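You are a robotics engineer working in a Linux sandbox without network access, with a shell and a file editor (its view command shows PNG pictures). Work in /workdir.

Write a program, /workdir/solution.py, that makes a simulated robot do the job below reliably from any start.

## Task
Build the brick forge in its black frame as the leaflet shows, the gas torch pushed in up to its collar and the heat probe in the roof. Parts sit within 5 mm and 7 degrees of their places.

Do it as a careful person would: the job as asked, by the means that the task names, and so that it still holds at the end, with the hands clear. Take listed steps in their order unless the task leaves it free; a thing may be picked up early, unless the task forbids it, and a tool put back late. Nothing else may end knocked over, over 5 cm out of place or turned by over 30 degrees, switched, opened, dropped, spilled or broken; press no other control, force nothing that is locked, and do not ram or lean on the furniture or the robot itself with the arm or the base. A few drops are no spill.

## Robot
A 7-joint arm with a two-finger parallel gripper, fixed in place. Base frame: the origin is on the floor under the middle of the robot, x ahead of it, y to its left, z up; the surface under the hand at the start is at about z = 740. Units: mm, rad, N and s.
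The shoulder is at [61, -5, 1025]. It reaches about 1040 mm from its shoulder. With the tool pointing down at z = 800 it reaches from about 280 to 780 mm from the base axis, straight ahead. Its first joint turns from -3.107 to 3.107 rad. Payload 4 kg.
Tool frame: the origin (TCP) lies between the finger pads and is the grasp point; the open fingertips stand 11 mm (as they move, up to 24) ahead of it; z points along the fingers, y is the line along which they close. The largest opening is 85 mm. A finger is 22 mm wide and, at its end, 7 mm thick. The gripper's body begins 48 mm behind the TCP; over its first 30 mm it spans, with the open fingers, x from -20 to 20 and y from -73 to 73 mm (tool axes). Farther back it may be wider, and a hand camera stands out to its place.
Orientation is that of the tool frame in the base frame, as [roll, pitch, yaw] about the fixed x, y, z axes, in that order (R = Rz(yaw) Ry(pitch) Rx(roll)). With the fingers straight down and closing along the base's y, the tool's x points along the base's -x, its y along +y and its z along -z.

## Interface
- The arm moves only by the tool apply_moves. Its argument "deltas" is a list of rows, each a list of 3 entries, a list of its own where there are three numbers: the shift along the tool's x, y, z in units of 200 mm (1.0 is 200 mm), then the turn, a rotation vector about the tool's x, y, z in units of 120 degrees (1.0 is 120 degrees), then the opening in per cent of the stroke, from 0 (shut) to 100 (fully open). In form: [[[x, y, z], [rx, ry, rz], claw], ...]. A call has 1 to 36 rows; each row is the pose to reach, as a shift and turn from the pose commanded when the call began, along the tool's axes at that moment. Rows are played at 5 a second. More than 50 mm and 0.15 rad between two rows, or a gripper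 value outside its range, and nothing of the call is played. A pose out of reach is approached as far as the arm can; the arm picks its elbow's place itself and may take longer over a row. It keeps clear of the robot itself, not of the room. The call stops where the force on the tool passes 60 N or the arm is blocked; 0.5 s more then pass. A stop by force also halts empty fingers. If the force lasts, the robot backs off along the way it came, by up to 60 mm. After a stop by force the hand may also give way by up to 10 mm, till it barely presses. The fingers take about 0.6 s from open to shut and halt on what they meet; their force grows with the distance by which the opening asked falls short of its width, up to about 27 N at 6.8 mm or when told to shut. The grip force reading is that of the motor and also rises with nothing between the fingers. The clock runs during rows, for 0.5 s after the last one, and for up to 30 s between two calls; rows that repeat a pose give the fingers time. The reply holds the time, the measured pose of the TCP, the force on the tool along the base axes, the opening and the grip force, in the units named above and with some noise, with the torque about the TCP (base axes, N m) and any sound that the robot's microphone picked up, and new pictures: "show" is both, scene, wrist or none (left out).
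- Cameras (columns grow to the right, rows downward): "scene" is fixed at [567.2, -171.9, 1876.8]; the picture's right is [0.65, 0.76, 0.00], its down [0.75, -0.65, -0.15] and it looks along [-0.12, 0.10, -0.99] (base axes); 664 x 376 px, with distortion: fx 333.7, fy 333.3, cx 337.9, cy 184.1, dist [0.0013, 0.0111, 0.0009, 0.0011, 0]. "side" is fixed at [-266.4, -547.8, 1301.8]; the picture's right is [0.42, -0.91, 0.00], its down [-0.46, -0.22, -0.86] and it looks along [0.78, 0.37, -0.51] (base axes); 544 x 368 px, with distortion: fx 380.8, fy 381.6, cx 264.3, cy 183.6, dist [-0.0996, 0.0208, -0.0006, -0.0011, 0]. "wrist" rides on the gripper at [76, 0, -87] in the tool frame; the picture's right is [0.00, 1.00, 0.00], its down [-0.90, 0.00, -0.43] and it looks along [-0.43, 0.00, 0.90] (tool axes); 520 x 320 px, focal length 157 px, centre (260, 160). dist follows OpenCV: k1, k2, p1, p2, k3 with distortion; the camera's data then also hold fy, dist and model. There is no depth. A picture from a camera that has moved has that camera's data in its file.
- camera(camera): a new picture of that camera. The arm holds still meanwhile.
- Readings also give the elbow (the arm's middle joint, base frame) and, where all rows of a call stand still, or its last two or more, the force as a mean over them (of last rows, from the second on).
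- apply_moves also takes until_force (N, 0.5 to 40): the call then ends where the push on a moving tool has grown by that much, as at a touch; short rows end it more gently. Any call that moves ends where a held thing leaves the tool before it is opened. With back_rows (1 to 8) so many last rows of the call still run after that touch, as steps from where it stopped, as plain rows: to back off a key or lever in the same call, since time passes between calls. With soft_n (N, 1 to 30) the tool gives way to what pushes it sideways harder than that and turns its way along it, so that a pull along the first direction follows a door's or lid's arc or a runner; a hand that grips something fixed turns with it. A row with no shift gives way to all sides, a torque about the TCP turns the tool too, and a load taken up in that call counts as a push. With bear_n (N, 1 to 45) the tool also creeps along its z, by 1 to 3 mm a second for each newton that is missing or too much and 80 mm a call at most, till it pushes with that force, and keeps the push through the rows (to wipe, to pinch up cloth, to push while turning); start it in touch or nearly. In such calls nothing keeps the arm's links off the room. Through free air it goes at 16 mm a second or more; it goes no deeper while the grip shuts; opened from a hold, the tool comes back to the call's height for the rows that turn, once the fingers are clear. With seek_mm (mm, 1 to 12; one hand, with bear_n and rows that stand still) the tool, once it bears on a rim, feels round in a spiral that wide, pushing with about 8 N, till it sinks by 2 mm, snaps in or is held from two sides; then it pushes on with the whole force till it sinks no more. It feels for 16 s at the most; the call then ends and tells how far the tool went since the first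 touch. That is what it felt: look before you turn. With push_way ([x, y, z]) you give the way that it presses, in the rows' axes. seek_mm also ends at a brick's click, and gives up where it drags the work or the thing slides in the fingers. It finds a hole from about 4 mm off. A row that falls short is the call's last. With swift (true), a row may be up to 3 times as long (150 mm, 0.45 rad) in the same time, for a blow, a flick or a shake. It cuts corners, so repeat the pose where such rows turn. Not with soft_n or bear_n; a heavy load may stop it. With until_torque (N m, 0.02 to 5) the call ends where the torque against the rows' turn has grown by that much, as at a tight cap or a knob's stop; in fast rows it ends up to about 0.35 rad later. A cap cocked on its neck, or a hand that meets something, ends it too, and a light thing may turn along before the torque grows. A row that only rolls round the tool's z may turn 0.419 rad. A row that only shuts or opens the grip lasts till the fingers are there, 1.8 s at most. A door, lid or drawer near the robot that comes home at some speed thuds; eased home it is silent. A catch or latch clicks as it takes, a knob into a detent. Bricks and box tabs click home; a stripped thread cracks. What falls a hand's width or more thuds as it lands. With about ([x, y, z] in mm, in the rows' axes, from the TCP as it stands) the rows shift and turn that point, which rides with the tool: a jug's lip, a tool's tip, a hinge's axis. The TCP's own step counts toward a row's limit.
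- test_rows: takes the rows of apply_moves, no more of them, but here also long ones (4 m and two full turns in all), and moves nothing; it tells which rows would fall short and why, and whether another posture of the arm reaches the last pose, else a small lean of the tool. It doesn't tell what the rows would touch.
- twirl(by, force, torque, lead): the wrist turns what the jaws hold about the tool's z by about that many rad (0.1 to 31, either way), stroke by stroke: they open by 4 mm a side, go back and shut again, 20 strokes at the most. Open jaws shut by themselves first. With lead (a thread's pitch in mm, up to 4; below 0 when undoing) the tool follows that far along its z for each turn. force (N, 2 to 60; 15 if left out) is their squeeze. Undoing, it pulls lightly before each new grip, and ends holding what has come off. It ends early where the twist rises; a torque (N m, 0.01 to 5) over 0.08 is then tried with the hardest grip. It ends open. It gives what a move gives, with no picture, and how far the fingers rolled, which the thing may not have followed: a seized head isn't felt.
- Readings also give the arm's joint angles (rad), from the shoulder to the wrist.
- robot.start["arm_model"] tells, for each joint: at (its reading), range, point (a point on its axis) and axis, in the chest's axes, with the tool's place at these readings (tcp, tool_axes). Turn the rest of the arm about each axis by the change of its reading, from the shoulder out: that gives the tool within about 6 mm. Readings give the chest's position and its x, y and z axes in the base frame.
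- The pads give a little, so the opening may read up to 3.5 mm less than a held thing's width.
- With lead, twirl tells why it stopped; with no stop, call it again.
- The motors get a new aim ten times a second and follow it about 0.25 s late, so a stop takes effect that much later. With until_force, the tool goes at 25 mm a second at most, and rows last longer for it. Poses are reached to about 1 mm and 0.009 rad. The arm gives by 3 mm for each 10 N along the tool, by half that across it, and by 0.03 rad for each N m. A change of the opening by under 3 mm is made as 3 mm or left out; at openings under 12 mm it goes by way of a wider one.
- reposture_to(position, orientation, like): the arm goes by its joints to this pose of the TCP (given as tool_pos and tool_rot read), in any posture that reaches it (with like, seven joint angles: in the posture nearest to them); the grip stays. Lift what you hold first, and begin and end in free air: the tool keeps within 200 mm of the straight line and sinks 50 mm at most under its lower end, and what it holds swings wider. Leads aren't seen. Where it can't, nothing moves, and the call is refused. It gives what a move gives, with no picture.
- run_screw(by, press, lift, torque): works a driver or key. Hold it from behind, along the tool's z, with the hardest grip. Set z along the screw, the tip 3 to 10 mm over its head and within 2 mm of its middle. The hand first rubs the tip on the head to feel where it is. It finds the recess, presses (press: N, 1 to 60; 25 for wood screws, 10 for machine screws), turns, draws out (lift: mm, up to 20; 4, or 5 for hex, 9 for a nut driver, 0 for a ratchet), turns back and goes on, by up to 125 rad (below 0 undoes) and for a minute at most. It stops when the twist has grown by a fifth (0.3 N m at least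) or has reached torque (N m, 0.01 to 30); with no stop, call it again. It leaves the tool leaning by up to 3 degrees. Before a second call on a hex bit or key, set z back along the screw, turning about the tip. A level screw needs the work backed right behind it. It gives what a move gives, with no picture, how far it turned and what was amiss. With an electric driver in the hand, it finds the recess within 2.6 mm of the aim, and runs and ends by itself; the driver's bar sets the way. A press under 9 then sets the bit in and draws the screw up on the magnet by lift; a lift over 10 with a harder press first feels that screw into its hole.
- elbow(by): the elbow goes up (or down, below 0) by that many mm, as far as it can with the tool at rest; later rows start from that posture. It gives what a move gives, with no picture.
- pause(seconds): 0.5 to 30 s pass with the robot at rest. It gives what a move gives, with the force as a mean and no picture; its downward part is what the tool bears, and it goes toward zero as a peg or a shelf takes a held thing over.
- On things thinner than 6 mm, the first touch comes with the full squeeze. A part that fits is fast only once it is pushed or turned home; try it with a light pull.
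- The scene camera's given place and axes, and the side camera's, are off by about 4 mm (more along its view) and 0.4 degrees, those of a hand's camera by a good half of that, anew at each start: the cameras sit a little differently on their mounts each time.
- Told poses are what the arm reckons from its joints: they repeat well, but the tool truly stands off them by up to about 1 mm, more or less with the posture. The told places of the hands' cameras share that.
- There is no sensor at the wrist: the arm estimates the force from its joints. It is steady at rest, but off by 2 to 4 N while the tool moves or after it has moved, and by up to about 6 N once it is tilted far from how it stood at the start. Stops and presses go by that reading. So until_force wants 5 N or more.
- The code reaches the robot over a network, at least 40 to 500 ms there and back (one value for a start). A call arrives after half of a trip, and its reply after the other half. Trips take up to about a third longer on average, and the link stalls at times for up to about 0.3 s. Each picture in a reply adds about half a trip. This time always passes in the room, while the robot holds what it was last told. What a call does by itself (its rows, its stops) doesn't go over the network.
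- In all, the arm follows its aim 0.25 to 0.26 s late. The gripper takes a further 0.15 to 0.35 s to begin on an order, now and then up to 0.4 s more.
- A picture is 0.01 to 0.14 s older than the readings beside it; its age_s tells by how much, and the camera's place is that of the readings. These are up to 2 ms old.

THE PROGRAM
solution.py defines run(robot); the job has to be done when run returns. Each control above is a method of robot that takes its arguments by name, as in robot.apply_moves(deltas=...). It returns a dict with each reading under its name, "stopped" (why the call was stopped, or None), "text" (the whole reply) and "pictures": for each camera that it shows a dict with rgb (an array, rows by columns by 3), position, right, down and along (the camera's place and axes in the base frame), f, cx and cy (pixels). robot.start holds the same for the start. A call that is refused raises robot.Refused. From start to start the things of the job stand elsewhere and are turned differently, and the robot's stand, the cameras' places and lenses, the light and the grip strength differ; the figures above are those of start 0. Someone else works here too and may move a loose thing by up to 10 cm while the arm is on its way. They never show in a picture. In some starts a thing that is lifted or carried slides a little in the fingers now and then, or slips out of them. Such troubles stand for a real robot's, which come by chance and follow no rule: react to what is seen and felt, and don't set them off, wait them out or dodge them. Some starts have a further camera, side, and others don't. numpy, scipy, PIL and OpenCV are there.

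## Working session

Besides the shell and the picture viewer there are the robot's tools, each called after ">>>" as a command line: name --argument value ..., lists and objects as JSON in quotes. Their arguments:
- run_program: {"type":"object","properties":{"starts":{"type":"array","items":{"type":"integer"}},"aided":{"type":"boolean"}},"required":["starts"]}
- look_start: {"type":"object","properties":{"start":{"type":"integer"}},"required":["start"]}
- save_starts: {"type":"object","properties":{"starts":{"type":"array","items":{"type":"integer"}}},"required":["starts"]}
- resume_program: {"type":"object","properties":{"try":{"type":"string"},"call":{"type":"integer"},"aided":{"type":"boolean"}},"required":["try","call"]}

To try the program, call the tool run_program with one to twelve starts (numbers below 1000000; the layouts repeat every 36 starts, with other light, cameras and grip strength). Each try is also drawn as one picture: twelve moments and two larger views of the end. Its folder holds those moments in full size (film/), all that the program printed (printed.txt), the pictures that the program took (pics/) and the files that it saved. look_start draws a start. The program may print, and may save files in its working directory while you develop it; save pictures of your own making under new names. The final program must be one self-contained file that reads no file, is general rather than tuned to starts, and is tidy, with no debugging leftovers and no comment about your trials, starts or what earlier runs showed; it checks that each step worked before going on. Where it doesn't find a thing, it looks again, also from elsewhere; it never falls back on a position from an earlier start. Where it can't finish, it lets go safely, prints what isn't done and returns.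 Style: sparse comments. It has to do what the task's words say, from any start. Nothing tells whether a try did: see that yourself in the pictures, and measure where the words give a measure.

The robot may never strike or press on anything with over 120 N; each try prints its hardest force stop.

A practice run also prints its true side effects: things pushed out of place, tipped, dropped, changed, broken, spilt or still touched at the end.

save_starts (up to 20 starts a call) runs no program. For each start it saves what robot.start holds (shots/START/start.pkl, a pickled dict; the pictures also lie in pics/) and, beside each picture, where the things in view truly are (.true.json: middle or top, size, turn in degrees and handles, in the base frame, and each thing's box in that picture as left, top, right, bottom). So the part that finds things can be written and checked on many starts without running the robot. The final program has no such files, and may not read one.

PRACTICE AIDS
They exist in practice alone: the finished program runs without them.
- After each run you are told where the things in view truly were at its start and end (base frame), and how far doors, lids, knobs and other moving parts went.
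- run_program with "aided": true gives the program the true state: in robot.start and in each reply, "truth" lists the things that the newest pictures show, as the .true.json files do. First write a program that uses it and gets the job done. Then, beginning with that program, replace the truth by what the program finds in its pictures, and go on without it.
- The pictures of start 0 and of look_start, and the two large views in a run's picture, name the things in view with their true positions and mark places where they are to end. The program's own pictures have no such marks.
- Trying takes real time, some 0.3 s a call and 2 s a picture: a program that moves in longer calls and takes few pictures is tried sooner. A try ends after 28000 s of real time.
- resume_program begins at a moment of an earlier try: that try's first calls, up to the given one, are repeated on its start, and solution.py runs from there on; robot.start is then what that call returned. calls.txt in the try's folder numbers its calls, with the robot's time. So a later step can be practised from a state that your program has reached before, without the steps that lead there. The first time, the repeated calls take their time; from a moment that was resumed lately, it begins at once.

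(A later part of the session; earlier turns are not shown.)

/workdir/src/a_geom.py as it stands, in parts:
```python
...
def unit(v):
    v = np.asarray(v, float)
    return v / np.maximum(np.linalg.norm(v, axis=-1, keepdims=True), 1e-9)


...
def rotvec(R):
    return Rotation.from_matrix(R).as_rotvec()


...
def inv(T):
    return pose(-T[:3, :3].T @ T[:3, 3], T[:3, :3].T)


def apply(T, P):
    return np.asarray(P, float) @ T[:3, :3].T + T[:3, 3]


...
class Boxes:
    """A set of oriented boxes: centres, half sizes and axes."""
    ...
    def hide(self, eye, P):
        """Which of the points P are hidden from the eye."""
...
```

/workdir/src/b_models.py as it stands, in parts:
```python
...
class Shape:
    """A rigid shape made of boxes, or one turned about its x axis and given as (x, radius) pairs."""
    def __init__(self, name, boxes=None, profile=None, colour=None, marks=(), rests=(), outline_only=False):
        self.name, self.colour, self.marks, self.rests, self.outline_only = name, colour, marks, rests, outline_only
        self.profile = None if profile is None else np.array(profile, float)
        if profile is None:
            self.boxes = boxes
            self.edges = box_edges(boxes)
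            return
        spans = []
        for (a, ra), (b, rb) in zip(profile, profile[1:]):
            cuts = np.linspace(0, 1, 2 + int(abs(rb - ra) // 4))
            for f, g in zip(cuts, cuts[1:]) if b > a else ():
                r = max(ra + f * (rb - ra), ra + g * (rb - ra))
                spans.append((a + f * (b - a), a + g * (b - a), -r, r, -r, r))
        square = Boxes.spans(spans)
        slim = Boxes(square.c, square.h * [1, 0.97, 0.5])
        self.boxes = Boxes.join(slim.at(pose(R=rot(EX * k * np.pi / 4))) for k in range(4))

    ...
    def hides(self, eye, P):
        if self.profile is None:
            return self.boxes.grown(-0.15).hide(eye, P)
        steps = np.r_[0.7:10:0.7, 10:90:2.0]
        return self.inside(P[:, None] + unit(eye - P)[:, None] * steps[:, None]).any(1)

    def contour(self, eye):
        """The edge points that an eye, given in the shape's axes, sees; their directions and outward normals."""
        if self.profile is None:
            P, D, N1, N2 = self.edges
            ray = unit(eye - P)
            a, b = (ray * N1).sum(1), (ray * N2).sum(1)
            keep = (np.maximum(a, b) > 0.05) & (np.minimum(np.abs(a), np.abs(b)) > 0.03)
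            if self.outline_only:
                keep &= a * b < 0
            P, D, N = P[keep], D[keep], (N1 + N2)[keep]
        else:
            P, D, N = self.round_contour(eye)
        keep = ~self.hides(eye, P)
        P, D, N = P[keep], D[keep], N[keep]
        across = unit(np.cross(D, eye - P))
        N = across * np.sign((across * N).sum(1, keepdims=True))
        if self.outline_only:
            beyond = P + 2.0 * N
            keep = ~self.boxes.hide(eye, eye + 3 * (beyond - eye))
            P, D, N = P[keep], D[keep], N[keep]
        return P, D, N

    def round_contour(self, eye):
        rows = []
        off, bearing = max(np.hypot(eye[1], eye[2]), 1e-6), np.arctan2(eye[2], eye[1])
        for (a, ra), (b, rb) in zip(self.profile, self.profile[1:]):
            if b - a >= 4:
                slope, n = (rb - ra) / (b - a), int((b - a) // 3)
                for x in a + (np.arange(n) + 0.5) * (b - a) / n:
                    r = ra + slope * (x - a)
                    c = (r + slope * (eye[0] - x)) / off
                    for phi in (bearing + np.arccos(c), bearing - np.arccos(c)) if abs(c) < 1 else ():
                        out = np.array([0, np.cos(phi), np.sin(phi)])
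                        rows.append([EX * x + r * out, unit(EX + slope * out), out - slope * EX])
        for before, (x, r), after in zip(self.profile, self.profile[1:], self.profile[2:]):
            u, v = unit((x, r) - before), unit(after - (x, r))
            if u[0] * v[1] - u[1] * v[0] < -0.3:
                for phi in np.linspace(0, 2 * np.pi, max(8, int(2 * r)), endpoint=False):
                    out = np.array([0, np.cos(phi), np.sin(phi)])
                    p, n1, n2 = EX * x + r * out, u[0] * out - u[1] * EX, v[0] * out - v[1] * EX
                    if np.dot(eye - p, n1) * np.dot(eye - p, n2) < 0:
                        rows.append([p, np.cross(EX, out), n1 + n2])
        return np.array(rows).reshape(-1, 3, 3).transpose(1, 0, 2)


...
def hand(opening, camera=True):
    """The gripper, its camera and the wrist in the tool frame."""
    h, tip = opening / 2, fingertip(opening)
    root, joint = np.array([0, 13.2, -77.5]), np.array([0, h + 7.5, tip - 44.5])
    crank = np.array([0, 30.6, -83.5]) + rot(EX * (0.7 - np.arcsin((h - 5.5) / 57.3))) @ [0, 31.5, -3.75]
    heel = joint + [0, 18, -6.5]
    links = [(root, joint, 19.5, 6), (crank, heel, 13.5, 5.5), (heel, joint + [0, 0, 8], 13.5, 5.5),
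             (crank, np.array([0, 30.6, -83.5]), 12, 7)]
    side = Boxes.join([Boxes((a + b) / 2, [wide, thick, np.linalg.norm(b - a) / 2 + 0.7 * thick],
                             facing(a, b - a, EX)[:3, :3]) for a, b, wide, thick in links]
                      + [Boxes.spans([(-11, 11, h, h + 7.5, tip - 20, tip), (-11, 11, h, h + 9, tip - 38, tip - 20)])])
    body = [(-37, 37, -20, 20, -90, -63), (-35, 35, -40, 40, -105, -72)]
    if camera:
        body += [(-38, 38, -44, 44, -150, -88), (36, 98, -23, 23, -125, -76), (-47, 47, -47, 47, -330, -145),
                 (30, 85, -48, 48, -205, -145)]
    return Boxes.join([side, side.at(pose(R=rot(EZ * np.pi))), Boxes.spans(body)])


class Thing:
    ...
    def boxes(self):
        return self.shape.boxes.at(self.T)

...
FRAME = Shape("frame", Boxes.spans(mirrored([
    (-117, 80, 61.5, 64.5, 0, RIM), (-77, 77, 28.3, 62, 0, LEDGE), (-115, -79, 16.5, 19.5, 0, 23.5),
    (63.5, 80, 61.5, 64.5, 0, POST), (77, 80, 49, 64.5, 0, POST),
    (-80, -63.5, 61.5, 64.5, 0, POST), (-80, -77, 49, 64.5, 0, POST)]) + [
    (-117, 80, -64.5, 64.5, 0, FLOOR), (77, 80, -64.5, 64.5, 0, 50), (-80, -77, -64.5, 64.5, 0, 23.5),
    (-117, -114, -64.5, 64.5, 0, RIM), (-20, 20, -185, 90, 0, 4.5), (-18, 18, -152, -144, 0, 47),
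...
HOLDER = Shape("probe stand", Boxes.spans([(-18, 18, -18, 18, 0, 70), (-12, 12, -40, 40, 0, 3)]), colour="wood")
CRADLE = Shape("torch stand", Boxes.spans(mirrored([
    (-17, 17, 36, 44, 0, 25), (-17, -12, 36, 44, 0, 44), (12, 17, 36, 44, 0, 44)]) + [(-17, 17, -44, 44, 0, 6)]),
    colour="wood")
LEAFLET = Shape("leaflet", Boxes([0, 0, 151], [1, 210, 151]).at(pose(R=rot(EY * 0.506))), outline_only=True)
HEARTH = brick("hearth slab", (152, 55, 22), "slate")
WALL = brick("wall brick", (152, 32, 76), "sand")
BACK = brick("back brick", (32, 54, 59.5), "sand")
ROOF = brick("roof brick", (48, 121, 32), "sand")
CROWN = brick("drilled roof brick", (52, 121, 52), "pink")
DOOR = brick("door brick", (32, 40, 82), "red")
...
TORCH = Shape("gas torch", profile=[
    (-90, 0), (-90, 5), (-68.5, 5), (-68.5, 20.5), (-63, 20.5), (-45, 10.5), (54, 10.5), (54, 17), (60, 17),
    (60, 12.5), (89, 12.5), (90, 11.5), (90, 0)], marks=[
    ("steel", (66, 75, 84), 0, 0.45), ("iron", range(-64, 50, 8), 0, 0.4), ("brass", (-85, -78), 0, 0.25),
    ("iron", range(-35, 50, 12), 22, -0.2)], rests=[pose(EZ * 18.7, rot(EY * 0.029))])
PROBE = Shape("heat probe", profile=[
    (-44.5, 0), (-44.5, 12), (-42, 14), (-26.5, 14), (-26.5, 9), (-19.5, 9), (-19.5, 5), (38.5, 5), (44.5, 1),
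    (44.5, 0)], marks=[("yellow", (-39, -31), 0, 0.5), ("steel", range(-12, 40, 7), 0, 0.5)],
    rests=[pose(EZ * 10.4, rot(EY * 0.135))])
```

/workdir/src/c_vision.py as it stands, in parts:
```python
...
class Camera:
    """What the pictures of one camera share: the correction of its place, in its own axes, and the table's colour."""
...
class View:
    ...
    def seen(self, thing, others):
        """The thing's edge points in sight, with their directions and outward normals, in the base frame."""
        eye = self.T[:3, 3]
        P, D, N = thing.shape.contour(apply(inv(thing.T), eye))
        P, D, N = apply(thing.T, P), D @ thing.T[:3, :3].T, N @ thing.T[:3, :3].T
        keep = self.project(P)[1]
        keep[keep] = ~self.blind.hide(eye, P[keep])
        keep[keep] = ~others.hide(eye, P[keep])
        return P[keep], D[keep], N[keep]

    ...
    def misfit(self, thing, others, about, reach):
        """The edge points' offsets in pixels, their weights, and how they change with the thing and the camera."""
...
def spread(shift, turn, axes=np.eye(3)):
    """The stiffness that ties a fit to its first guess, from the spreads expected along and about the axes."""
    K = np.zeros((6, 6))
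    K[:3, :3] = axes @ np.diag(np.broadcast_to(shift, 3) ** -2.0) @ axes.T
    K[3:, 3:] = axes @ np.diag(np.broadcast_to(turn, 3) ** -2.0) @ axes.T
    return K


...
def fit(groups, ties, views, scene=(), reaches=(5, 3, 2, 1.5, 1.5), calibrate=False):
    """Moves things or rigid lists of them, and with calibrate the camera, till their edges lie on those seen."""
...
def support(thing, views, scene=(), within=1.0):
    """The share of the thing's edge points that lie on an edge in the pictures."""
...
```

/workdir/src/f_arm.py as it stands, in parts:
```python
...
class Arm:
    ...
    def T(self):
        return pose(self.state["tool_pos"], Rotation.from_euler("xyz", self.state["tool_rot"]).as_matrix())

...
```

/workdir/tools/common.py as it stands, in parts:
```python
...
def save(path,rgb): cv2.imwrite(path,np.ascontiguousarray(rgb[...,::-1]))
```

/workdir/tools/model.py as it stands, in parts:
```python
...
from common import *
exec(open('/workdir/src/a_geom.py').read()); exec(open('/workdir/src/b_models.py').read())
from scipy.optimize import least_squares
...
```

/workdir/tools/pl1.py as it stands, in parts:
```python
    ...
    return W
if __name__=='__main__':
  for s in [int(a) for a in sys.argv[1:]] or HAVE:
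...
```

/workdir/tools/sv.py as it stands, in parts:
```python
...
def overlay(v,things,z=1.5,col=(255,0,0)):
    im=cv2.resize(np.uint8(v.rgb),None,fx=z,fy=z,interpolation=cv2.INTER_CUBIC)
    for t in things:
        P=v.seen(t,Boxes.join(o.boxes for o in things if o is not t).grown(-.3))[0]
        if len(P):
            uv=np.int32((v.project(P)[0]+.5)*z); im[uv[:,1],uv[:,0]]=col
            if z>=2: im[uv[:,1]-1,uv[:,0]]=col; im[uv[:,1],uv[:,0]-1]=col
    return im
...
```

```bash
cd /workdir; cat src/h_job.py; cat tools/dev.py; cat build.sh
```

```text
# ---------------------------------------------------------------- the job

# Camera places over the table: share of its span as seen from the shoulder, distance, and the tool's outward lean.
ROUND = ((0.15, 520, 0.42), (0.5, 520, 0.42), (0.85, 520, 0.42), (0.7, 460, 0.03), (0.3, 460, 0.03))
OTHER_ROUND = ((0.05, 450, 0.2), (0.3, 620, 0.35), (0.5, 400, 0.05), (0.7, 620, 0.35), (0.95, 450, 0.2))
SEATED = np.array([3.5, 3.5, 2.2])


class Job:
    def __init__(self, robot):
        self.arm = Arm(robot)
        self.kin = self.arm.kin
        self.world = self.span = self.held = self.G = self.width = None
        self.views, self.stands, self.harmless = [], [], []

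    # -------- looking

    def table_span(self):
        """The bearings from the shoulder between which the scene camera shows the table."""
        view = View(self.arm.robot.start["pictures"]["scene"], Camera())
        a, r = np.meshgrid(np.linspace(-1.9, 1.9, 190), np.linspace(450, 750, 30))
        P = np.dstack([r * np.cos(a), r * np.sin(a), 0 * r]) + [*self.kin.shoulder[:2], TABLE]
        view.camera.learn_table([view], P)
        tone, ok = view.sample(view.tone, P)
        return np.percentile(a[ok & (np.linalg.norm((tone - view.camera.table) * [0.25, 1, 1], axis=2) < 0.12)], [3, 97])

    def look_round(self, places):
        poses = []
        for share, far, lean in places:
            out = heading(np.interp(share, (0, 1), self.span))
            poses.append(self.arm.aimed(far * out + [*self.kin.shoulder[:2], TABLE + 400], np.tan(lean) * out - EZ, out))
        if self.world is None:
            self.arm.reposture(poses[0])
        views = []
        for T in poses if apart(self.arm.aim, poses[0])[0] < apart(self.arm.aim, poses[-1])[0] else poses[::-1]:
            if self.world is None:
                self.arm.play(self.kin.sweep(self.arm.aim, T), 85)
            else:
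                self.travel(T, 85)
            views.append(self.arm.look())
        return views

    def first_survey(self):
        self.span = self.table_span()
        views = self.look_round(ROUND)
        self.arm.camera.learn_table(views, grid(flat(*heading(self.span.mean())[:2] * 550, 0), (300, 300))[::3, ::3])
        for again in (True, False):
            table, half = find_table(views)
            finder = Finder(views, table, half, [])
            leaflet = finder.fixture(LEAFLET, Boxes([7, 0, 0], [7, 210, 5]), 3, turns=(-0.5, 0.5), colour="steel")
            frame = finder.fixture(FRAME, FRAME.boxes, 8, turns=(0, 2 * np.pi))
            if frame or not again:
                break
            views += self.look_round(OTHER_ROUND)
        if not frame:
            raise Trouble("the frame is not in sight")
        large = [frame] + [t for shape in (WALL, CROWN, ROOF, HEARTH) for t in finder.bricks(shape, PARTS[shape])]
        fit(large, [STANDING] * len(large), views, finder.known, (3, 2, 2, 1.5), calibrate=True)
        self.world = World(self.kin, table, half)
        self.world.frame, self.world.loose = frame, large[1:]
        self.world.fixed = self.stands = [leaflet] if leaflet else []
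        self.views = views
        self.take_stock(views)
        self.measure_frame()

    def measure_frame(self):
        """Close views with the hand turned three ways tell the frame's place and the camera's own."""
        world, close = self.world, []
        middle = apply(world.frame.T, (-20, -30, 0))
        for turn in (-1.8, 0, 1.8):
            x = heading(azimuth(middle - self.kin.shoulder) + turn)
            T = self.arm.aimed(middle + 45 * x + 255 * EZ, -EZ, x)
            if world.reachable([T]):
                self.travel(T)
                close.append(self.arm.look())
        still = [t for t in world.loose if t.shape.profile is None]
        fit([world.frame] + still, [STANDING] * (1 + len(still)), self.views + close, world.things,
            (3, 2, 1.5, 1.5, 1.2), calibrate=True)
        self.views = self.views + close

    def take_stock(self, views):
        """Finds all loose parts in the views; tells whether none is missing."""
        world = self.world
        finder = Finder(views, world.table, world.half, world.forge + self.stands)
        wanted = {shape: n - sum(t.shape is shape for t in world.placed.values()) for shape, n in PARTS.items()}
        loose = []
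        for shape, n in wanted.items():
            if n and shape.profile is None:
                loose += finder.bricks(shape, n, 3)
        if not any(t.shape is HOLDER for t in self.stands):
            self.stands += filter(None, [finder.fixture(HOLDER, HOLDER.boxes.pick([0]), 69, (10, 35))])
        for shape in (PROBE, TORCH):
            if wanted[shape]:
                loose += finder.turned_part(shape)
        if not any(t.shape is CRADLE for t in self.stands):
            self.stands += filter(None, [finder.cradle(next((t for t in loose if t.shape is TORCH), None))])
        world.loose, world.fixed, self.views = loose, self.stands + finder.leftovers(), views
        return len(loose) == sum(wanted.values())

    def survey(self):
        views = self.look_round(ROUND)
        if not self.take_stock(views):
            self.take_stock(views + self.look_round(OTHER_ROUND))

    def look_from(self, eye, target):
        """A view of the target from about the eye's place, if the arm can get there."""
        out = heading(azimuth(eye - self.kin.shoulder))
        for lean, turn in itertools.product((0, 0.3, 0.55), (0, 0.8, -0.8, 1.6, -1.6, 2.4, -2.4)):
            T = self.arm.aimed(eye, np.tan(lean) * out - EZ, rot(EZ * turn) @ out)
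            x, y, z = apply(inv(T @ self.arm.lens), target)
            if abs(x) < 1.1 * z and -0.65 * z < y < 0 and self.world.reachable([T]):
                if hand(85).at(T).gap(self.world.solid()) > 15 and self.world.route(self.arm.aim, T, hand(85), self.world.solid()):
                    self.travel(T, 85)
                    return self.arm.look()
        return None

    def wall_for(self, step, walls):
        """Tells the walls apart by the hole, looking at their sides if need be."""
        sides = [(wall, side) for wall in sorted(walls, key=lambda t: np.linalg.norm(t.at[:2])) for side in (1, -1)]
        while len(walls) > 1:
            (depth, _), wall = max(((hole_depth(t, self.views, self.world.things), t) for t in walls),
                                   key=lambda o: o[0][1])
            if _ > 0.25:
                return wall if (depth > 0.17) == (step is DRILLED) else next(t for t in walls if t is not wall)
            if not sides:
                raise Trouble("the walls cannot be told apart")
            wall, side = sides.pop(0)
            self.views += filter(None, [self.look_from(wall.at + 150 * side * wall.T[:3, 1] + 190 * EZ, wall.at)])
        return walls[0]

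    def part_for(self, step):
        parts = [t for t in self.world.loose if t.shape is step.shape]
        if not parts or (step is PLAIN and len(parts) < 2):
            raise Trouble(f"the {step.name} is not in sight")
        if step.shape is WALL:
            return self.wall_for(step, parts)
        return min(parts, key=lambda t: t.boxes.gap(self.world.frame.boxes, 400))

    def confirm(self, thing, view):
        """Refines a loose thing's place from a close view, and checks that nothing about it has been moved."""
        world, before = self.world, thing.T
        level = thing.shape.profile is None and abs(thing.at[2] - TABLE - np.abs(thing.T[2, :3]) @ thing.shape.boxes.h[0]) < 0.5
        tie = STANDING if level else spread(np.array([6, 6, 2.0]), np.array([0.04, 0.04, 0.1]))
        fit([thing], [tie], [view], world.things, (8, 5, 3, 2, 1.5))
        if apart(before, thing.T)[0] > 15 or support(thing, [view], world.things) < 0.55 \
                or agreement(thing, view, world.things) < 0.6:
            thing.T = before
            raise Trouble(f"the {thing.name} is not where it was")
        spots = [p for p in strange_spots(view, thing.at, world)
                 if all(np.linalg.norm(p - q) > 30 for q in self.harmless)]
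        self.harmless += spots
        if spots:
            raise Trouble(f"something new lies near the {thing.name}")

    def see_held(self, view):
        """Finds how the held thing sits in the fingers, which leave it free to slide and to swivel between them."""
        thing, things = self.held, self.world.things
        guess, best = view.tool @ inv(self.G), (0, None)
        tie = spread(np.array([8, 0.4, 8]), np.array([0.01, 0.25, 0.01]), view.tool[:3, :3])
        pad = apply(view.tool, EZ * (fingertip(self.width) - 10))
        for swivel, (dx, dz) in itertools.product((0, 0.15, -0.15, 0.35, -0.35), ((0, 0), (0, 9), (9, 0), (-9, 0))):
            thing.T = shifted(turned(guess, view.tool[:3, 1] * swivel, pad), view.tool[:3, :3] @ (dx, 0, dz))
            fit([thing], [tie], [view], things, (12, 8, 5, 3, 2, 1.5))
            best = max(best, (support(thing, [view], things, 1.3), thing.T), key=lambda o: o[0])
            if best[0] > 0.75:
                break
        if best[0] < 0.45:
            thing.T = guess
            raise Trouble(f"the {thing.name} cannot be made out in the fingers")
        thing.T = best[1]
        self.G = inv(thing.T) @ view.tool

    def see_forge(self, view):
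        """The arm's own errors change with its posture, so the forge is placed anew in the present view."""
        tie = spread(np.array([0.25, 0.25, 0.1]), np.array([1e-4, 1e-4, 0.002]))
        fit([self.world.forge], [tie], [view], self.world.things, (2.5, 1.5, 1.2))

    # -------- moving

    def travel(self, T, jaws=None):
        body = hand(round(self.width if self.held else max(self.arm.opening, jaws or 0)))
        if self.held:
            body = Boxes.join([body, self.held.shape.boxes.at(inv(self.G))])
        rows = self.world.route(self.arm.aim, T, body, self.world.solid(self.held))
        if rows is None:
            raise Trouble("no free way for the arm")
        arrived = self.arm.play(rows, jaws)
        self.check_hold()
        if not arrived:
            raise Trouble("the arm was stopped on its way")

    def check_hold(self):
        if self.held and self.arm.opening < self.width - 6:
            name, self.held = self.held.name, None
            raise Trouble(f"the {name} has slipped out of the fingers")

    def take(self, thing, grip, step):
        """Picks the thing up; tells whether the grip still served once the thing had been seen from close by."""
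        arm = self.arm
        for _ in range(3):
            self.travel(grip.approach[-1], 85)
            self.confirm(thing, arm.look())
            grip = self.world.grip_for(thing, step, near=grip.T)
            if grip is None:
                return False
            far, angle = apart(arm.aim, grip.approach[-1])
            if far < 30 and angle < 0.15:
                break
        self.travel(grip.approach[-1], grip.opening)
        if not arm.follow(grip.approach[-2::-1] + [grip.T], until_force=8) and apart(arm.T, grip.T)[0] > 3:
            arm.follow([grip.approach[-1]])
            raise Trouble(f"the fingers met something on their way to the {thing.name}")
        arm.grip(0)
        if not -4.5 < arm.opening - grip.width < 3:
            arm.grip(grip.opening)
            arm.follow(grip.approach)
            raise Trouble(f"the fingers did not close on the {thing.name}")
        self.held, self.G, self.width = thing, grip.G, grip.width
        arm.follow(grip.lift)
        self.check_hold()
        self.see_held(arm.look())
        return True

    def let_go(self, out):
        self.held = None
        self.arm.grip(self.width + RELEASE)
        self.arm.follow(out)

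    def set_aside(self):
        thing, arm = self.held, self.arm
        place = self.world.parking(thing, self.G, self.width)
        if place is None:
            raise Trouble(f"no room to set the {thing.name} down")
        self.travel(shifted(place[0] @ self.G, EZ * (OVERHEAD + 4)))
        self.see_held(arm.look())
        T = place[0] @ self.G
        arm.follow([shifted(T, 30 * EZ)])
        arm.follow([shifted(T, -1.5 * EZ)], until_force=6)
        self.check_hold()
        thing.T = place[0]
        self.let_go([shifted(P, T[:3, 3] - place[1][0][:3, 3]) for P in place[1][1:]])

    def seat(self, step):
        """Brings the held part to its place and lets go; tells whether the way it is held allowed that."""
        world, arm, thing = self.world, self.arm, self.held
        inward = world.frame.T[:3, 1] if step.shape is TORCH else -EZ
        for attempt, nudge in enumerate(((0, 0), (0, 1), (0, -1), (-1, 0), (1, 0), (0, 2), (0, -2))):
            plan = world.seating(step, self.G, self.width, world.solid(thing))
            if plan is None:
                return False
            way = step.way(world, plan[1] @ self.G)
            if attempt == 0:
                self.travel(way[0])
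            arm.follow(way[1:2], until_force=9)
            self.check_hold()
            view = arm.look()
            self.see_held(view)
            self.see_forge(view)
            plan = world.seating(step, self.G, self.width, world.solid(thing))
            if plan is None:
                arm.follow(way[:1])
                return False
            across = np.cross(world.frame.T[:3, 0], inward)
            aside = nudge[0] * world.frame.T[:3, 0] + nudge[1] * across
            way = step.way(world, shifted(plan[1] @ self.G, aside))
            arm.follow(way[1:-1] + [way[-1], shifted(way[-1], 1.2 * inward)], until_force=9)
            self.check_hold()
            self.see_held(arm.look())
            if (np.abs(step.error(world, thing)) < SEATED).all():
                self.let_go(plan[2])
                return True
            done = min(range(1, len(way)), key=lambda k: apart(way[k], arm.T)[0] + apart(way[k - 1], arm.T)[0]
                       - apart(way[k], way[k - 1])[0])
            arm.follow(way[max(done - 1, 1):0:-1], until_force=15)
        arm.follow(way[:1])
        return False

    def accept(self, step, thing):
        """Counts the part as placed if a new view shows it so."""
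        world, view = self.world, self.arm.look()
        fit([thing], [spread(np.array([2, 2, 0.5]), np.array([0.01, 0.01, 0.03]))], [view], world.things, (4, 3, 2, 1.5))
        if support(thing, [view], world.things) < 0.45:
            raise Trouble(f"the {step.name} is not seen in its place")
        if (np.abs(step.error(world, thing)) < SEATED + 0.5).all():
            world.loose.remove(thing)
            world.placed[step] = thing

    def carry_out(self, move):
        thing, grip, step = move
        if self.take(thing, grip, step):
            if step and self.seat(step):
                self.accept(step, thing)
            else:
                self.set_aside()

    def recover(self):
        if self.held:
            self.set_aside()
        self.arm.follow(self.world.rise(self.arm.aim, EZ, hand(round(self.arm.opening))))
        self.survey()

    def advance(self, step):
        trapped = self.world.walled_in() if not self.world.placed else []
        move = self.world.aside(trapped[0]) if trapped else None
        move = move or self.world.next_move(step, self.part_for(step))
        if move is None:
            raise Trouble(f"the {step.name} cannot be reached")
        self.carry_out(move)

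    def build(self):
        self.first_survey()
        for step in STEPS:
            troubled = False
            for _ in range(12):
                try:
                    if troubled:
                        self.recover()
                    troubled = False
                    self.advance(step)
                except Trouble as trouble:
                    print(f"{step.name}: {trouble}")
                    troubled = True
                if step in self.world.placed:
                    break
            else:
                raise Trouble(f"the {step.name} could not be placed")

    def withdraw(self):
        body = hand(85)
        self.travel(self.world.raised(self.arm.aim, body, 280, 480))


def run(robot):
    job = Job(robot)
    try:
        job.build()
    except Trouble as trouble:
        print(f"stopped: {trouble}")
    job.withdraw()
    undone = [step.name for step in STEPS if job.world is None or step not in job.world.placed]
    print("not done: " + ", ".join(undone) if undone else "the forge is built")


# ---- dev logging
import pickle, time, traceback
_LOG=[]; _LINES=[]; _t0=time.time(); _job=[None]; _truth=[None]
def _say(*a):
    _LINES.append(' '.join(str(x) for x in a))
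    open('dev.txt','w').write('\n'.join(_LINES)+'\n')
def _r(v,n=1): return str(np.round(np.asarray(v,float),n).tolist()).replace(' ','')
def _wrap(cls,name,after=None,before=None):
    f=getattr(cls,name)
    def g(self,*a,**k):
        c=before(self,*a,**k) if before else None
        r=f(self,*a,**k)
        if after: after(self,r,c,*a,**k)
        return r
    setattr(cls,name,g)
def _look(self):
    r=self.robot.camera(camera='wrist'); p=r['pictures']['wrist']; _truth[0]=r.get('truth')
    v=View(p,self.camera,self.T,self.opening); v.index=len(_LOG)
    _LOG.append(dict(p,tool=self.T,opening=self.opening,truth=r.get('truth'),notes=[]))
    return v
Arm.look=_look
def _note(view,tag):
    j=_job[0]; w=j.world
    _LOG[view.index]['notes'].append(dict(tag=tag,mount=j.arm.camera.mount.copy(),table=j.arm.camera.table.copy(),things=[(t.name,t.T.copy(),t.shape.boxes.h[0]) for t in w.things],held=j.held and w.things.index(j.held),G=j.G,width=j.width,board=(w.table,w.half)))
def _vs(thing):
    tr=_truth[0]
    if isinstance(tr,dict): tr=tr.get('things')
    if not tr: return ''
    c=[t for t in tr if thing.name in t['name']]
    if not c: return ''
    t=min(c,key=lambda t:np.linalg.norm(thing.at-t['centre']))
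    return 'vs truth '+_r(thing.at-t['centre'])+f" tilt {t.get('tilt')}"
def _play(self,r,c,poses,jaws=None,**o):
    s=self.state; D=inv(poses[-1])@self.T
    q=self.kin.joints(self.T); dq=0 if q is None else np.abs(q-s['joint angles']).max()
    _say(f"   t{s['time_s']:.0f} play {len(poses)} jaws {self.jaws:.0f}/{s['opening']:.1f} {o or ''} off {_r(self.T[:3,3]-poses[-1][:3,3])} {_r(1000*rotvec(D[:3,:3]),0)} F {_r(s['ft_force'],0)} dq {dq:.2f}",s['stopped'] or '',[l for l in s['text'].split('\n') if 'sound' in l.lower() or 'heard' in l.lower()] or '')
_wrap(Arm,'play',_play)
def _held(self,r,c,view):
    D=inv(c)@self.G; _note(view,'held'); t=self.held
    _say(f'  #{view.index} held {t.name} shift {_r(D[:3,3])} turn {_r(1000*rotvec(D[:3,:3]),0)} support {support(t,[view],self.world.things,1.3):.2f}',_vs(t),'in frame',_r(apply(inv(self.world.frame.T),t.at)))
_wrap(Job,'see_held',_held,lambda self,view:(_note(view,'pre-held'),self.G.copy())[1])
_wrap(Job,'see_forge',lambda self,r,c,view:(_note(view,'forge'),_say(f'  #{view.index} forge {_r((inv(c)@self.world.frame.T)[:3,3],2)} {1000*rotvec((inv(c)@self.world.frame.T)[:3,:3])[2]:.1f}')),lambda self,view:self.world.frame.T.copy())
_wrap(Job,'confirm',lambda self,r,c,t,view:(_note(view,'confirm'),_say(f'  #{view.index} confirm {t.name} {_r(t.at)} moved {_r(t.at-c[:3,3])} support {support(t,[view],self.world.things):.2f} colour {agreement(t,view,self.world.things):.2f}',_vs(t))),lambda self,t,view:(_note(view,'pre-confirm'),t.T.copy())[1])
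def _stock(self,r,c,views):
    for v in views: _note(v,'stock')
    _say('STOCK',r,*[f'{t.name[:6]}{_r(t.at,0)}' for t in self.world.loose],[t.name for t in self.world.fixed])
_wrap(Job,'take_stock',_stock)
_wrap(Job,'measure_frame',lambda self,r,c:([_note(v,'frame') for v in self.views[-3:]],_say('FRAME',_r(self.world.frame.at),_r(np.degrees(azimuth(self.world.frame.T[:3,0])),2),'moved',_r(self.world.frame.at-c),'mount',_r(self.arm.camera.mount*[1,1,1,1000,1000,1000]))),lambda self:self.world.frame.at.copy())
_wrap(Job,'carry_out',None,lambda self,m:_say(f"MOVE {m[0].name} -> {m[2].name if m[2] else 'aside'} cost {m[1].cost:.1f} width {m[1].width} open {m[1].opening} G {_r(m[1].G[:3,3],0)} z {_r(m[1].T[:3,2],2)} real {time.time()-_t0:.0f}"))
def _err(self,r,c,world,thing):
    if _job[0].held is None: _note(type('V',(),dict(index=len(_LOG)-1)),'accept')
    _say(f'  #{len(_LOG)-1} ERROR {self.name} mean {_r(r.mean(0))} max {_r(np.abs(r).max(0))}',_vs(thing))
_wrap(Step,'error',_err)
_init=Trouble.__init__
def _tr(self,*a): _say('TROUBLE',*a); Exception.__init__(self,*a)
Trouble.__init__=_tr
_wrap(Job,'__init__',lambda self,r,c,robot:_job.__setitem__(0,self))
_run=run
def run(robot):
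    try: _run(robot)
    except Exception: _say(traceback.format_exc()); raise
    finally:
        _say(f'END real {time.time()-_t0:.0f}')
        pickle.dump(_LOG,open('log.pkl','wb'))
        w=_job[0].world
        if w is not None: pickle.dump(w.frame.T,open('frame.pkl','wb'))
#!/bin/sh
cd /workdir
if [ "$1" = final ]; then cat src/[a-y]_*.py > solution.py; else cat src/[a-y]_*.py tools/dev.py > solution.py; fi
python3 -c "import solution"
```

```bash
cd /workdir; ls runs/010_start4 runs/010_start4/film; head -40 runs/010_start4/calls.txt | cut -c1-220; cat tools/lib.py tools/common.py tools/sv.py
```

```text
runs/010_start4:
calls.txt
dev.txt
film
film.png
frame.pkl
log.pkl
pics
printed.txt
solution.py

runs/010_start4/film:
00_0s.png
01_38s.png
02_69s.png
03_97s.png
04_117s.png
05_160s.png
06_194s.png
07_252s.png
08_308s.png
09_399s.png
10_468s.png
11_562s.png
1 7.8 s reposture_to
2 8.6 s apply_moves
3 8.7 s camera
4 11.3 s apply_moves
5 11.4 s camera
6 13.9 s apply_moves
7 14.0 s camera
8 15.5 s apply_moves
9 15.6 s camera
10 18.0 s apply_moves
11 18.1 s camera
12 30.3 s apply_moves
13 30.4 s camera
14 33.8 s apply_moves
15 33.9 s camera
16 37.6 s apply_moves
17 37.7 s camera
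18 47.3 s apply_moves
19 47.4 s camera
20 51.3 s apply_moves
21 55.5 s apply_moves
22 57.2 s apply_moves
23 59.4 s apply_moves
24 59.5 s camera
25 68.5 s apply_moves
26 69.5 s apply_moves
27 69.6 s camera
28 70.7 s apply_moves
29 72.5 s apply_moves
30 73.7 s apply_moves
31 75.5 s apply_moves
32 82.7 s apply_moves
33 82.8 s camera
34 85.5 s apply_moves
35 89.6 s apply_moves
36 91.5 s apply_moves
37 93.8 s apply_moves
38 93.9 s camera
39 96.9 s apply_moves
40 100.0 s apply_moves
import sys,glob; sys.path.insert(0,'/workdir/tools')
from common import *
for _f in sorted(glob.glob('/workdir/src/[a-y]_*.py')): exec(compile(open(_f).read(),_f,'exec'))
import numpy as np, cv2, pickle, json, glob
def project(p, X):
    X=np.asarray(X,float); d=X-np.asarray(p['position'])
    x=d@np.asarray(p['right']); y=d@np.asarray(p['down']); z=d@np.asarray(p['along'])
    x=x/z;y=y/z
    if p.get('dist') is not None:
        k1,k2,p1,p2,k3=p['dist']; r2=x*x+y*y; k=1+k1*r2+k2*r2*r2+k3*r2**3
        x,y=x*k+2*p1*x*y+p2*(r2+2*x*x), y*k+p1*(r2+2*y*y)+2*p2*x*y
    return np.stack([p['f']*x+p['cx'],p.get('fy',p['f'])*y+p['cy']],-1)
def ortho(p,x0,x1,y0,y1,z,s=1.0):
    xs=np.arange(x1,x0,-s); ys=np.arange(y1,y0,-s)
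    X,Y=np.meshgrid(xs,ys,indexing='ij')
    uv=project(p,np.stack([X,Y,np.full_like(X,z)],-1)).astype(np.float32)
    return cv2.remap(p['rgb'],uv[...,0]-0.5,uv[...,1]-0.5,cv2.INTER_CUBIC)
def start(s): return pickle.load(open(f'/workdir/shots/{s}/start.pkl','rb'))
def truth(s):
    seen={}
    for f in glob.glob(f'/workdir/shots/{s}/pics/*.true.json'):
        for t in json.load(open(f))['things']: seen[(t['name'],tuple(t['centre']))]=t
    return list(seen.values())
def save(path,rgb): cv2.imwrite(path,np.ascontiguousarray(rgb[...,::-1]))
from lib import *
import sys
def survey(s):
    f=sorted(glob.glob(f'/workdir/runs/*_start{s}/survey.pkl'))[-1]
    return pickle.load(open(f,'rb'))
SH={'hearth slab':HEARTH,'plain wall brick':WALL,'drilled wall brick':WALL,'back brick':BACK,'roof brick':ROOF,'door brick':DOOR,'drilled roof brick':CROWN}
def true_things(tr):
    out=[]
    for t in tr:
        if t['name'] in SH:
            c=t['centre']; th=Thing(SH[t['name']],pose(c,rot(EZ*np.radians(t['yaw']+90)))); th.tname=t['name']; out.append(th)
    return out
def views(s):
    cam=Camera(); V=[View(p,cam,p['tool'],min(85,p['opening'])) for p in survey(s)]
    a,r=np.meshgrid(np.linspace(-2,2,140),np.linspace(350,800,40))
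    cam.learn_table(V,np.stack([r*np.cos(a),r*np.sin(a),740+0*r],-1))
    return V
HAVE=sorted({int(f.split('start')[1].split('/')[0]) for f in glob.glob('/workdir/runs/*/survey.pkl')})
def overlay(v,things,z=1.5,col=(255,0,0)):
    im=cv2.resize(np.uint8(v.rgb),None,fx=z,fy=z,interpolation=cv2.INTER_CUBIC)
    for t in things:
        P=v.seen(t,Boxes.join(o.boxes for o in things if o is not t).grown(-.3))[0]
        if len(P):
            uv=np.int32((v.project(P)[0]+.5)*z); im[uv[:,1],uv[:,0]]=col
            if z>=2: im[uv[:,1]-1,uv[:,0]]=col; im[uv[:,1],uv[:,0]-1]=col
    return im
def close_views():
    E=pickle.load(open('/workdir/runs/005_start29/e2.pkl','rb')); cam=Camera(); cam.mount[:]=(-0.5,-1.7,1.3,0.0035,0.005,0); cam.table=views(29)[0].camera.table
    return [View(p,cam,pose(p['tool_pos'],Rotation.from_euler('xyz',p['tool_rot']).as_matrix()),85) for p in E]
def crop(v,things,c,z=4,w=65,h=55):
    uv=v.project(np.array([c]))[0][0]; im=overlay(v,things,z)
    im=np.uint8(255*(im/255)**0.75); im=np.pad(im,((h*z,h*z),(w*z,w*z),(0,0))); u,vv=np.int32(np.clip(uv,0,[519,319])*z)
    return im[vv:vv+2*h*z,u:u+2*w*z]
```

```bash
cd /workdir/tools; cat > lg.py <<'E'
from sv import *
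ALL={s.name:s for s in (FRAME,HOLDER,CRADLE,LEAFLET,HEARTH,WALL,BACK,ROOF,CROWN,DOOR,TORCH,PROBE)}
def rundir(r): return sorted(glob.glob(f'/workdir/runs/{r}*'))[-1] if not str(r).startswith('/') else r
def load(r): return pickle.load(open(rundir(r)+'/log.pkl','rb'))
def state(L,i,tag=-1):
    p=L[i]; notes=p['notes']
    k=i
    while not notes and k>0: k-=1; notes=L[k]['notes']
    n=notes[tag] if isinstance(tag,int) else [x for x in notes if x['tag']==tag][-1]
    cam=Camera(); cam.mount[:]=n['mount']; cam.table=n['table']
    v=View(p,cam,p['tool'],p['opening'])
    things=[Thing(ALL.get(a) or Shape('clutter',Boxes([0,0,h[2]],h)),T.copy()) for a,T,h in n['things']]
    return v,things,n
def sheet(r,idx,z=1.5,cols=2,out='/tmp/s.png',over=True,box=None):
    L=load(r); ims=[]
    for i in idx:
        tag=-1
        if isinstance(i,tuple): i,tag=i
        v,things,n=state(L,i,tag)
        im=overlay(v,[t for t in things if t.name!='clutter'] if over else [],z); im=np.uint8(255*(im/255)**0.8)
        if box: im=im[int(box[1]*z):int(box[3]*z),int(box[0]*z):int(box[2]*z)].copy()
        cv2.putText(im,f'{i} {n["tag"]}',(4,16),0,0.55,(0,255,0),1); ims.append(im)
    while len(ims)%cols: ims.append(0*ims[0])
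    save(out,np.vstack([np.hstack(ims[k:k+cols]) for k in range(0,len(ims),cols)]))
if __name__=='__main__':
    sheet(sys.argv[1],eval(sys.argv[2]),*map(eval,sys.argv[3:]))
E
python3 lg.py 010 "[9,10,12,13]" 1.6
```

```text
(no output)
```

View /tmp/s.png

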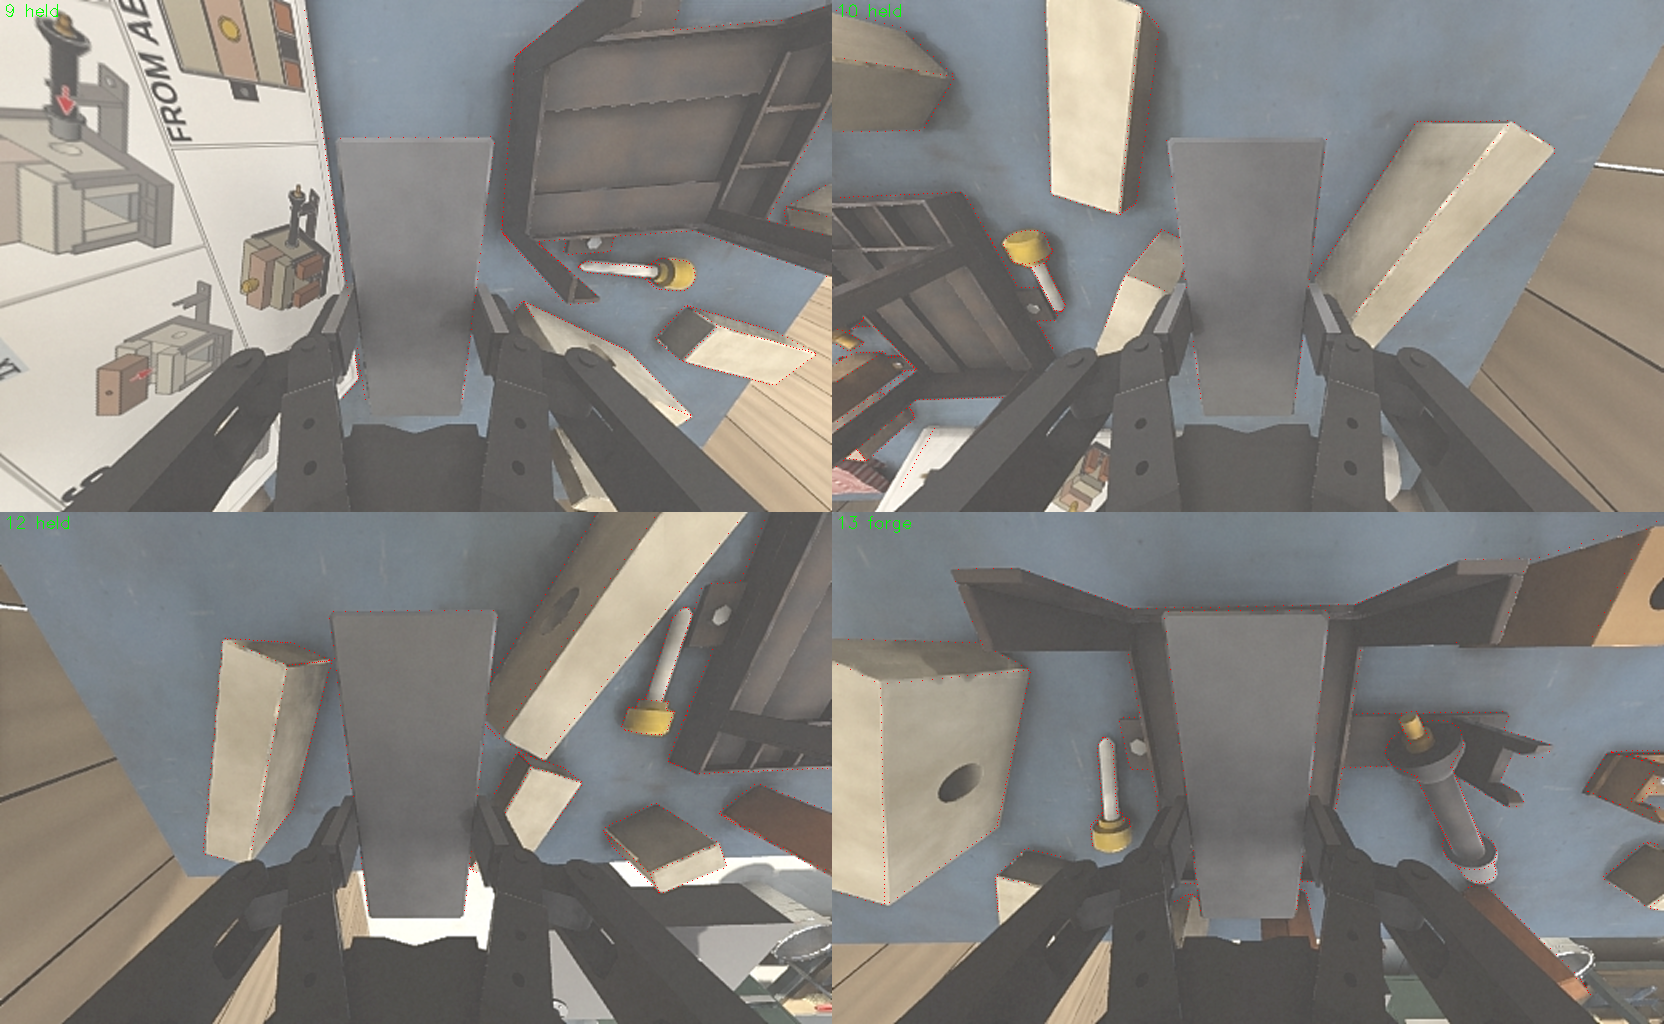

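```bash
cd /workdir/tools; cat > z1.py <<'E'
from lg import *
L=load('010')
def z(i,x0,y0,x1,y1,k=8):
    v,th,n=state(L,i); im=overlay(v,[t for t in th if t.name!='clutter'],k)
    return np.uint8(255*(im[y0*k:y1*k,x0*k:x1*k]/255)**0.8)
a=z(10,200,75,290,135); b=z(13,0,70,90,130); c=z(12,120,65,210,125); d=z(10,380,65,470,125)
save('/tmp/s.png',np.vstack([np.hstack([a,b]),np.hstack([c,d])]))
print(L[10]['truth'])
E
python3 z1.py | cut -c1-1500
```

```text
[{'name': 'hearth slab', 'centre': [448.0, 361.0, 848.0], 'size': [55.0, 152.0, 22.0], 'yaw': -92.0, 'tilt': 2, 'foot_top_z': [834.0, 862.0]}, {'name': 'plain wall brick', 'centre': [447.0, 470.0, 778.0], 'size': [32.0, 152.0, 76.0], 'yaw': 65.0, 'tilt': 0, 'foot_top_z': [740.0, 816.0]}, {'name': 'drilled wall brick', 'centre': [521.0, 257.0, 778.0], 'size': [32.0, 152.0, 76.0], 'yaw': -122.0, 'tilt': 0, 'foot_top_z': [740.0, 816.0]}, {'name': 'back brick', 'centre': [333.0, 132.0, 770.0], 'size': [54.0, 32.0, 60.0], 'yaw': -55.0, 'tilt': 0, 'foot_top_z': [740.0, 799.0]}, {'name': 'roof brick', 'centre': [358.0, 266.0, 756.0], 'size': [121.0, 48.0, 32.0], 'yaw': -21.0, 'tilt': 0, 'foot_top_z': [740.0, 772.0]}, {'name': 'door brick', 'centre': [349.0, -168.0, 781.0], 'size': [40.0, 32.0, 82.0], 'yaw': -48.0, 'tilt': 0, 'foot_top_z': [740.0, 822.0]}, {'name': 'roof brick', 'centre': [384.0, -355.0, 756.0], 'size': [121.0, 48.0, 32.0], 'yaw': 75.0, 'tilt': 0, 'foot_top_z': [740.0, 772.0]}, {'name': 'door brick', 'centre': [354.0, 26.0, 781.0], 'size': [40.0, 32.0, 82.0], 'yaw': 148.0, 'tilt': 0, 'foot_top_z': [740.0, 822.0]}, {'name': 'drilled roof brick', 'centre': [676.0, -177.0, 766.0], 'size': [121.0, 52.0, 52.0], 'yaw': -108.0, 'tilt': 0, 'foot_top_z': [740.0, 792.0]}, {'name': 'gas torch', 'centre': [477.0, -92.0,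 761.0], 'size': [180.0, 41.0, 41.0], 'yaw': 37.0, 'tilt': 4, 'foot_top_z': [734.0, 788.0]}, {'name': 'heat probe', 'centre': [487.0, 167.0, 750.0], 'size': [28.0
```

View /tmp/s.png

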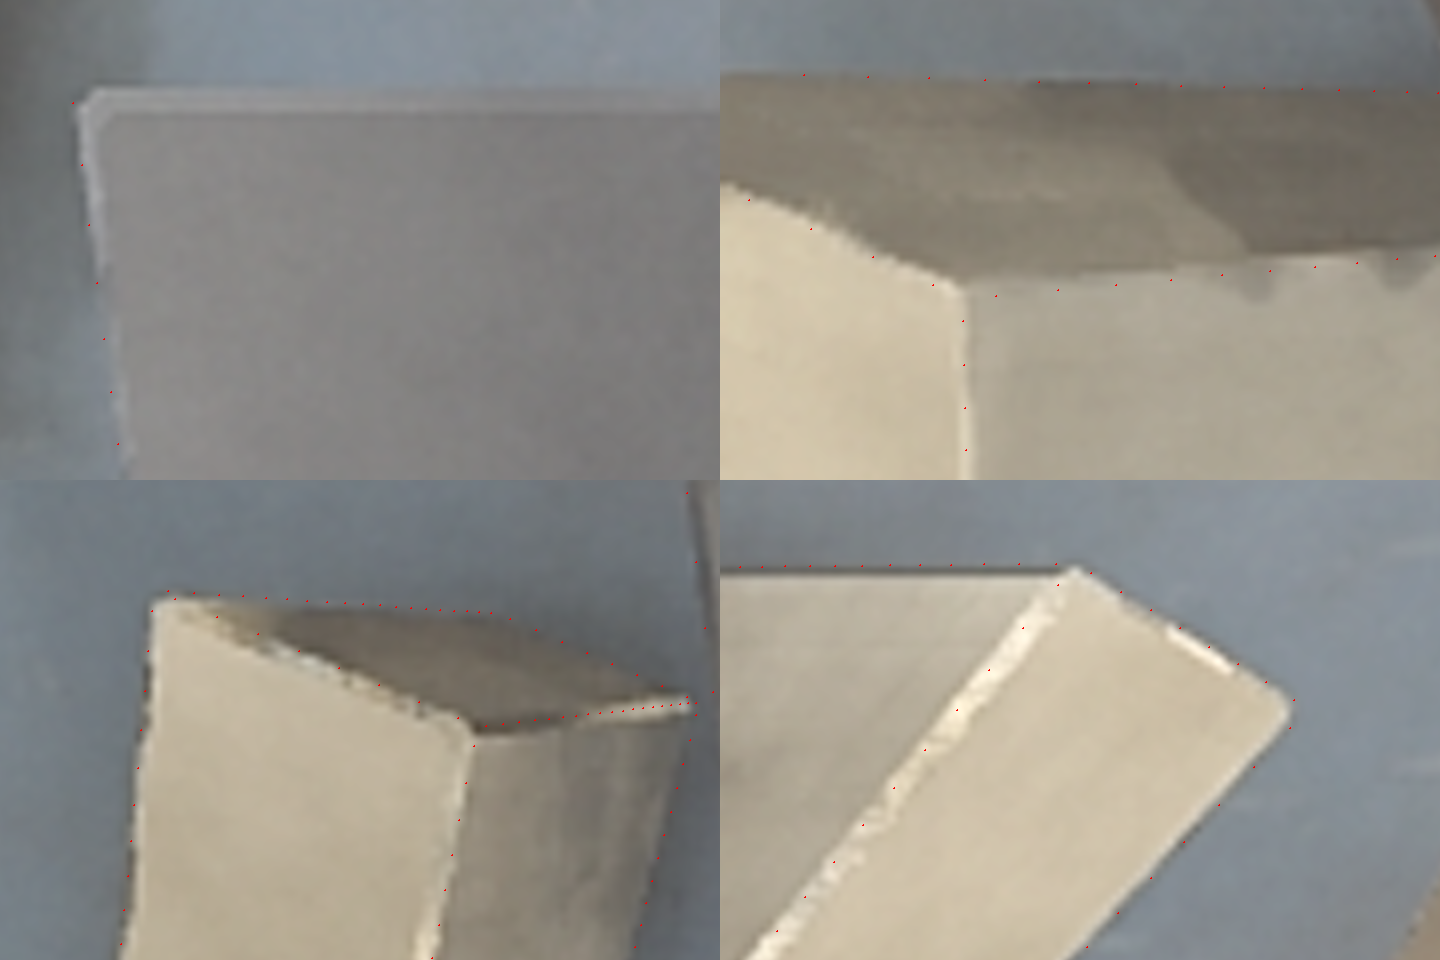

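```bash
cd /workdir; python3 - <<'E'
import re
p='src/b_models.py'; s=open(p).read()
old=s[s.index('    def contour(self, eye):'):s.index('    def round_contour')]
new='''    def contour(self, eye, up):
        """The edge points that an eye, given in the shape's axes, sees; their directions and outward normals."""
        if self.profile is None:
            P, D, N1, N2 = self.edges
            a, b = ((unit(eye - P) * N).sum(1) for N in (N1, N2))
            keep = (np.maximum(a, b) > 0.05) & ((a * b < 0) | (not self.outline_only))
            # A chamfer shows its outer rim in the outline, and its shaded rim between two faces.
            share = np.where(a * b < 0, np.abs(a) > np.abs(b), 0.5 + (N1 - N2) @ up / 2).clip(0, 1)[:, None]
            cut, N = self.chamfer * (share * N1 + (1 - share) * N2), N1 + N2
        else:
            P, D, N = self.round_contour(eye)
            keep, cut = np.ones(len(P), bool), 0
        keep[keep] = ~self.hides(eye, P[keep])
        P, D, N = (P - cut)[keep], D[keep], N[keep]
        across = unit(np.cross(D, eye - P))
        N = across * np.sign((across * N).sum(1, keepdims=True))
        if self.outline_only:
            keep = ~self.boxes.hide(eye, eye + 3 * (P + 2.0 * N - eye))
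            P, D, N = P[keep], D[keep], N[keep]
        return P, D, N

'''
s=s.replace(old,new)
s=s.replace('''        self.profile = None if profile is None else np.array(profile, float)
''','''        self.profile = None if profile is None else np.array(profile, float)
        self.chamfer = 1.5 if rests else 0.0
''')
s=s.replace("body = [(-37, 37, -20, 20, -90, -63)","body = [(-37, 37, -20, 20, -90, -65.5)")
open(p,'w').write(s)
p='src/c_vision.py'; s=open(p).read()
s=s.replace("thing.shape.contour(apply(inv(thing.T), eye))","thing.shape.contour(apply(inv(thing.T), eye), thing.T[2, :3])")
open(p,'w').write(s)
E
cd tools; cat > h1.py <<'E'
from lg import *
L=load('010')
for i in (9,10,12,13):
    v,th,n=state(L,i,'pre-held'); t=th[n['held']]; t.T=v.tool@inv(n['G'])
    tie = spread(np.array([8, 0.4, 8]), np.array([0.01, 0.25, 0.01]), v.tool[:3, :3])
    fit([t],[tie],[v],th,(12,8,5,3,2,1.5))
    tr=[x for x in L[i]['truth'] if x['name']==t.name][0]
    D=inv(v.tool)@t.T
    print(i,np.round(t.at-tr['centre'],1),'tilt',np.degrees(np.arccos(t.T[2,2])).round(1),tr['tilt'],np.round(D[:3,3],1),np.round(1000*rotvec(D[:3,:3]@np.round(D[:3,:3]).T)), support(t,[v],th,1.3))
    J,w,o=v.misfit(t,Boxes([],[]),t.at,1.5); print('  rms',np.sqrt((w*o*o).sum()/w.sum()),w.sum())
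v,th,n=state(L,13)
im=np.uint8(v.rgb); im[v.open==0]=im[v.open==0]*[1,0.7,0.7]; save('/tmp/s.png',cv2.resize(im[140:],None,fx=3,fy=3))
E
python3 h1.py
```

```text
9 [ 1.2 -0.4  4.9] tilt 1.5 0 [-1.2 -1.2 13.3] [-1. 27. -4.] 0.7325581395348837
  rms 0.33797649415912995 44.515748972897214
10 [ 1.5 -0.2  0.5] tilt 1.7 2 [-3.   0.1 18.2] [-1. 12. -2.] 0.9012345679012346
  rms 0.25456511451364316 52.556471145247606
12 [0.2 0.6 0.4] tilt 0.2 0 [ 9.6 -0.5 17.1] [-1. -4. -5.] 0.9042553191489362
  rms 0.16246675785240164 76.57815624044602
13 [-0.   0.5 -0.6] tilt 0.9 0 [ 9.7  0.1 18. ] [ -1. -21.  -1.] 0.9052631578947369
  rms 0.2254816752672582 69.71979407898182
```

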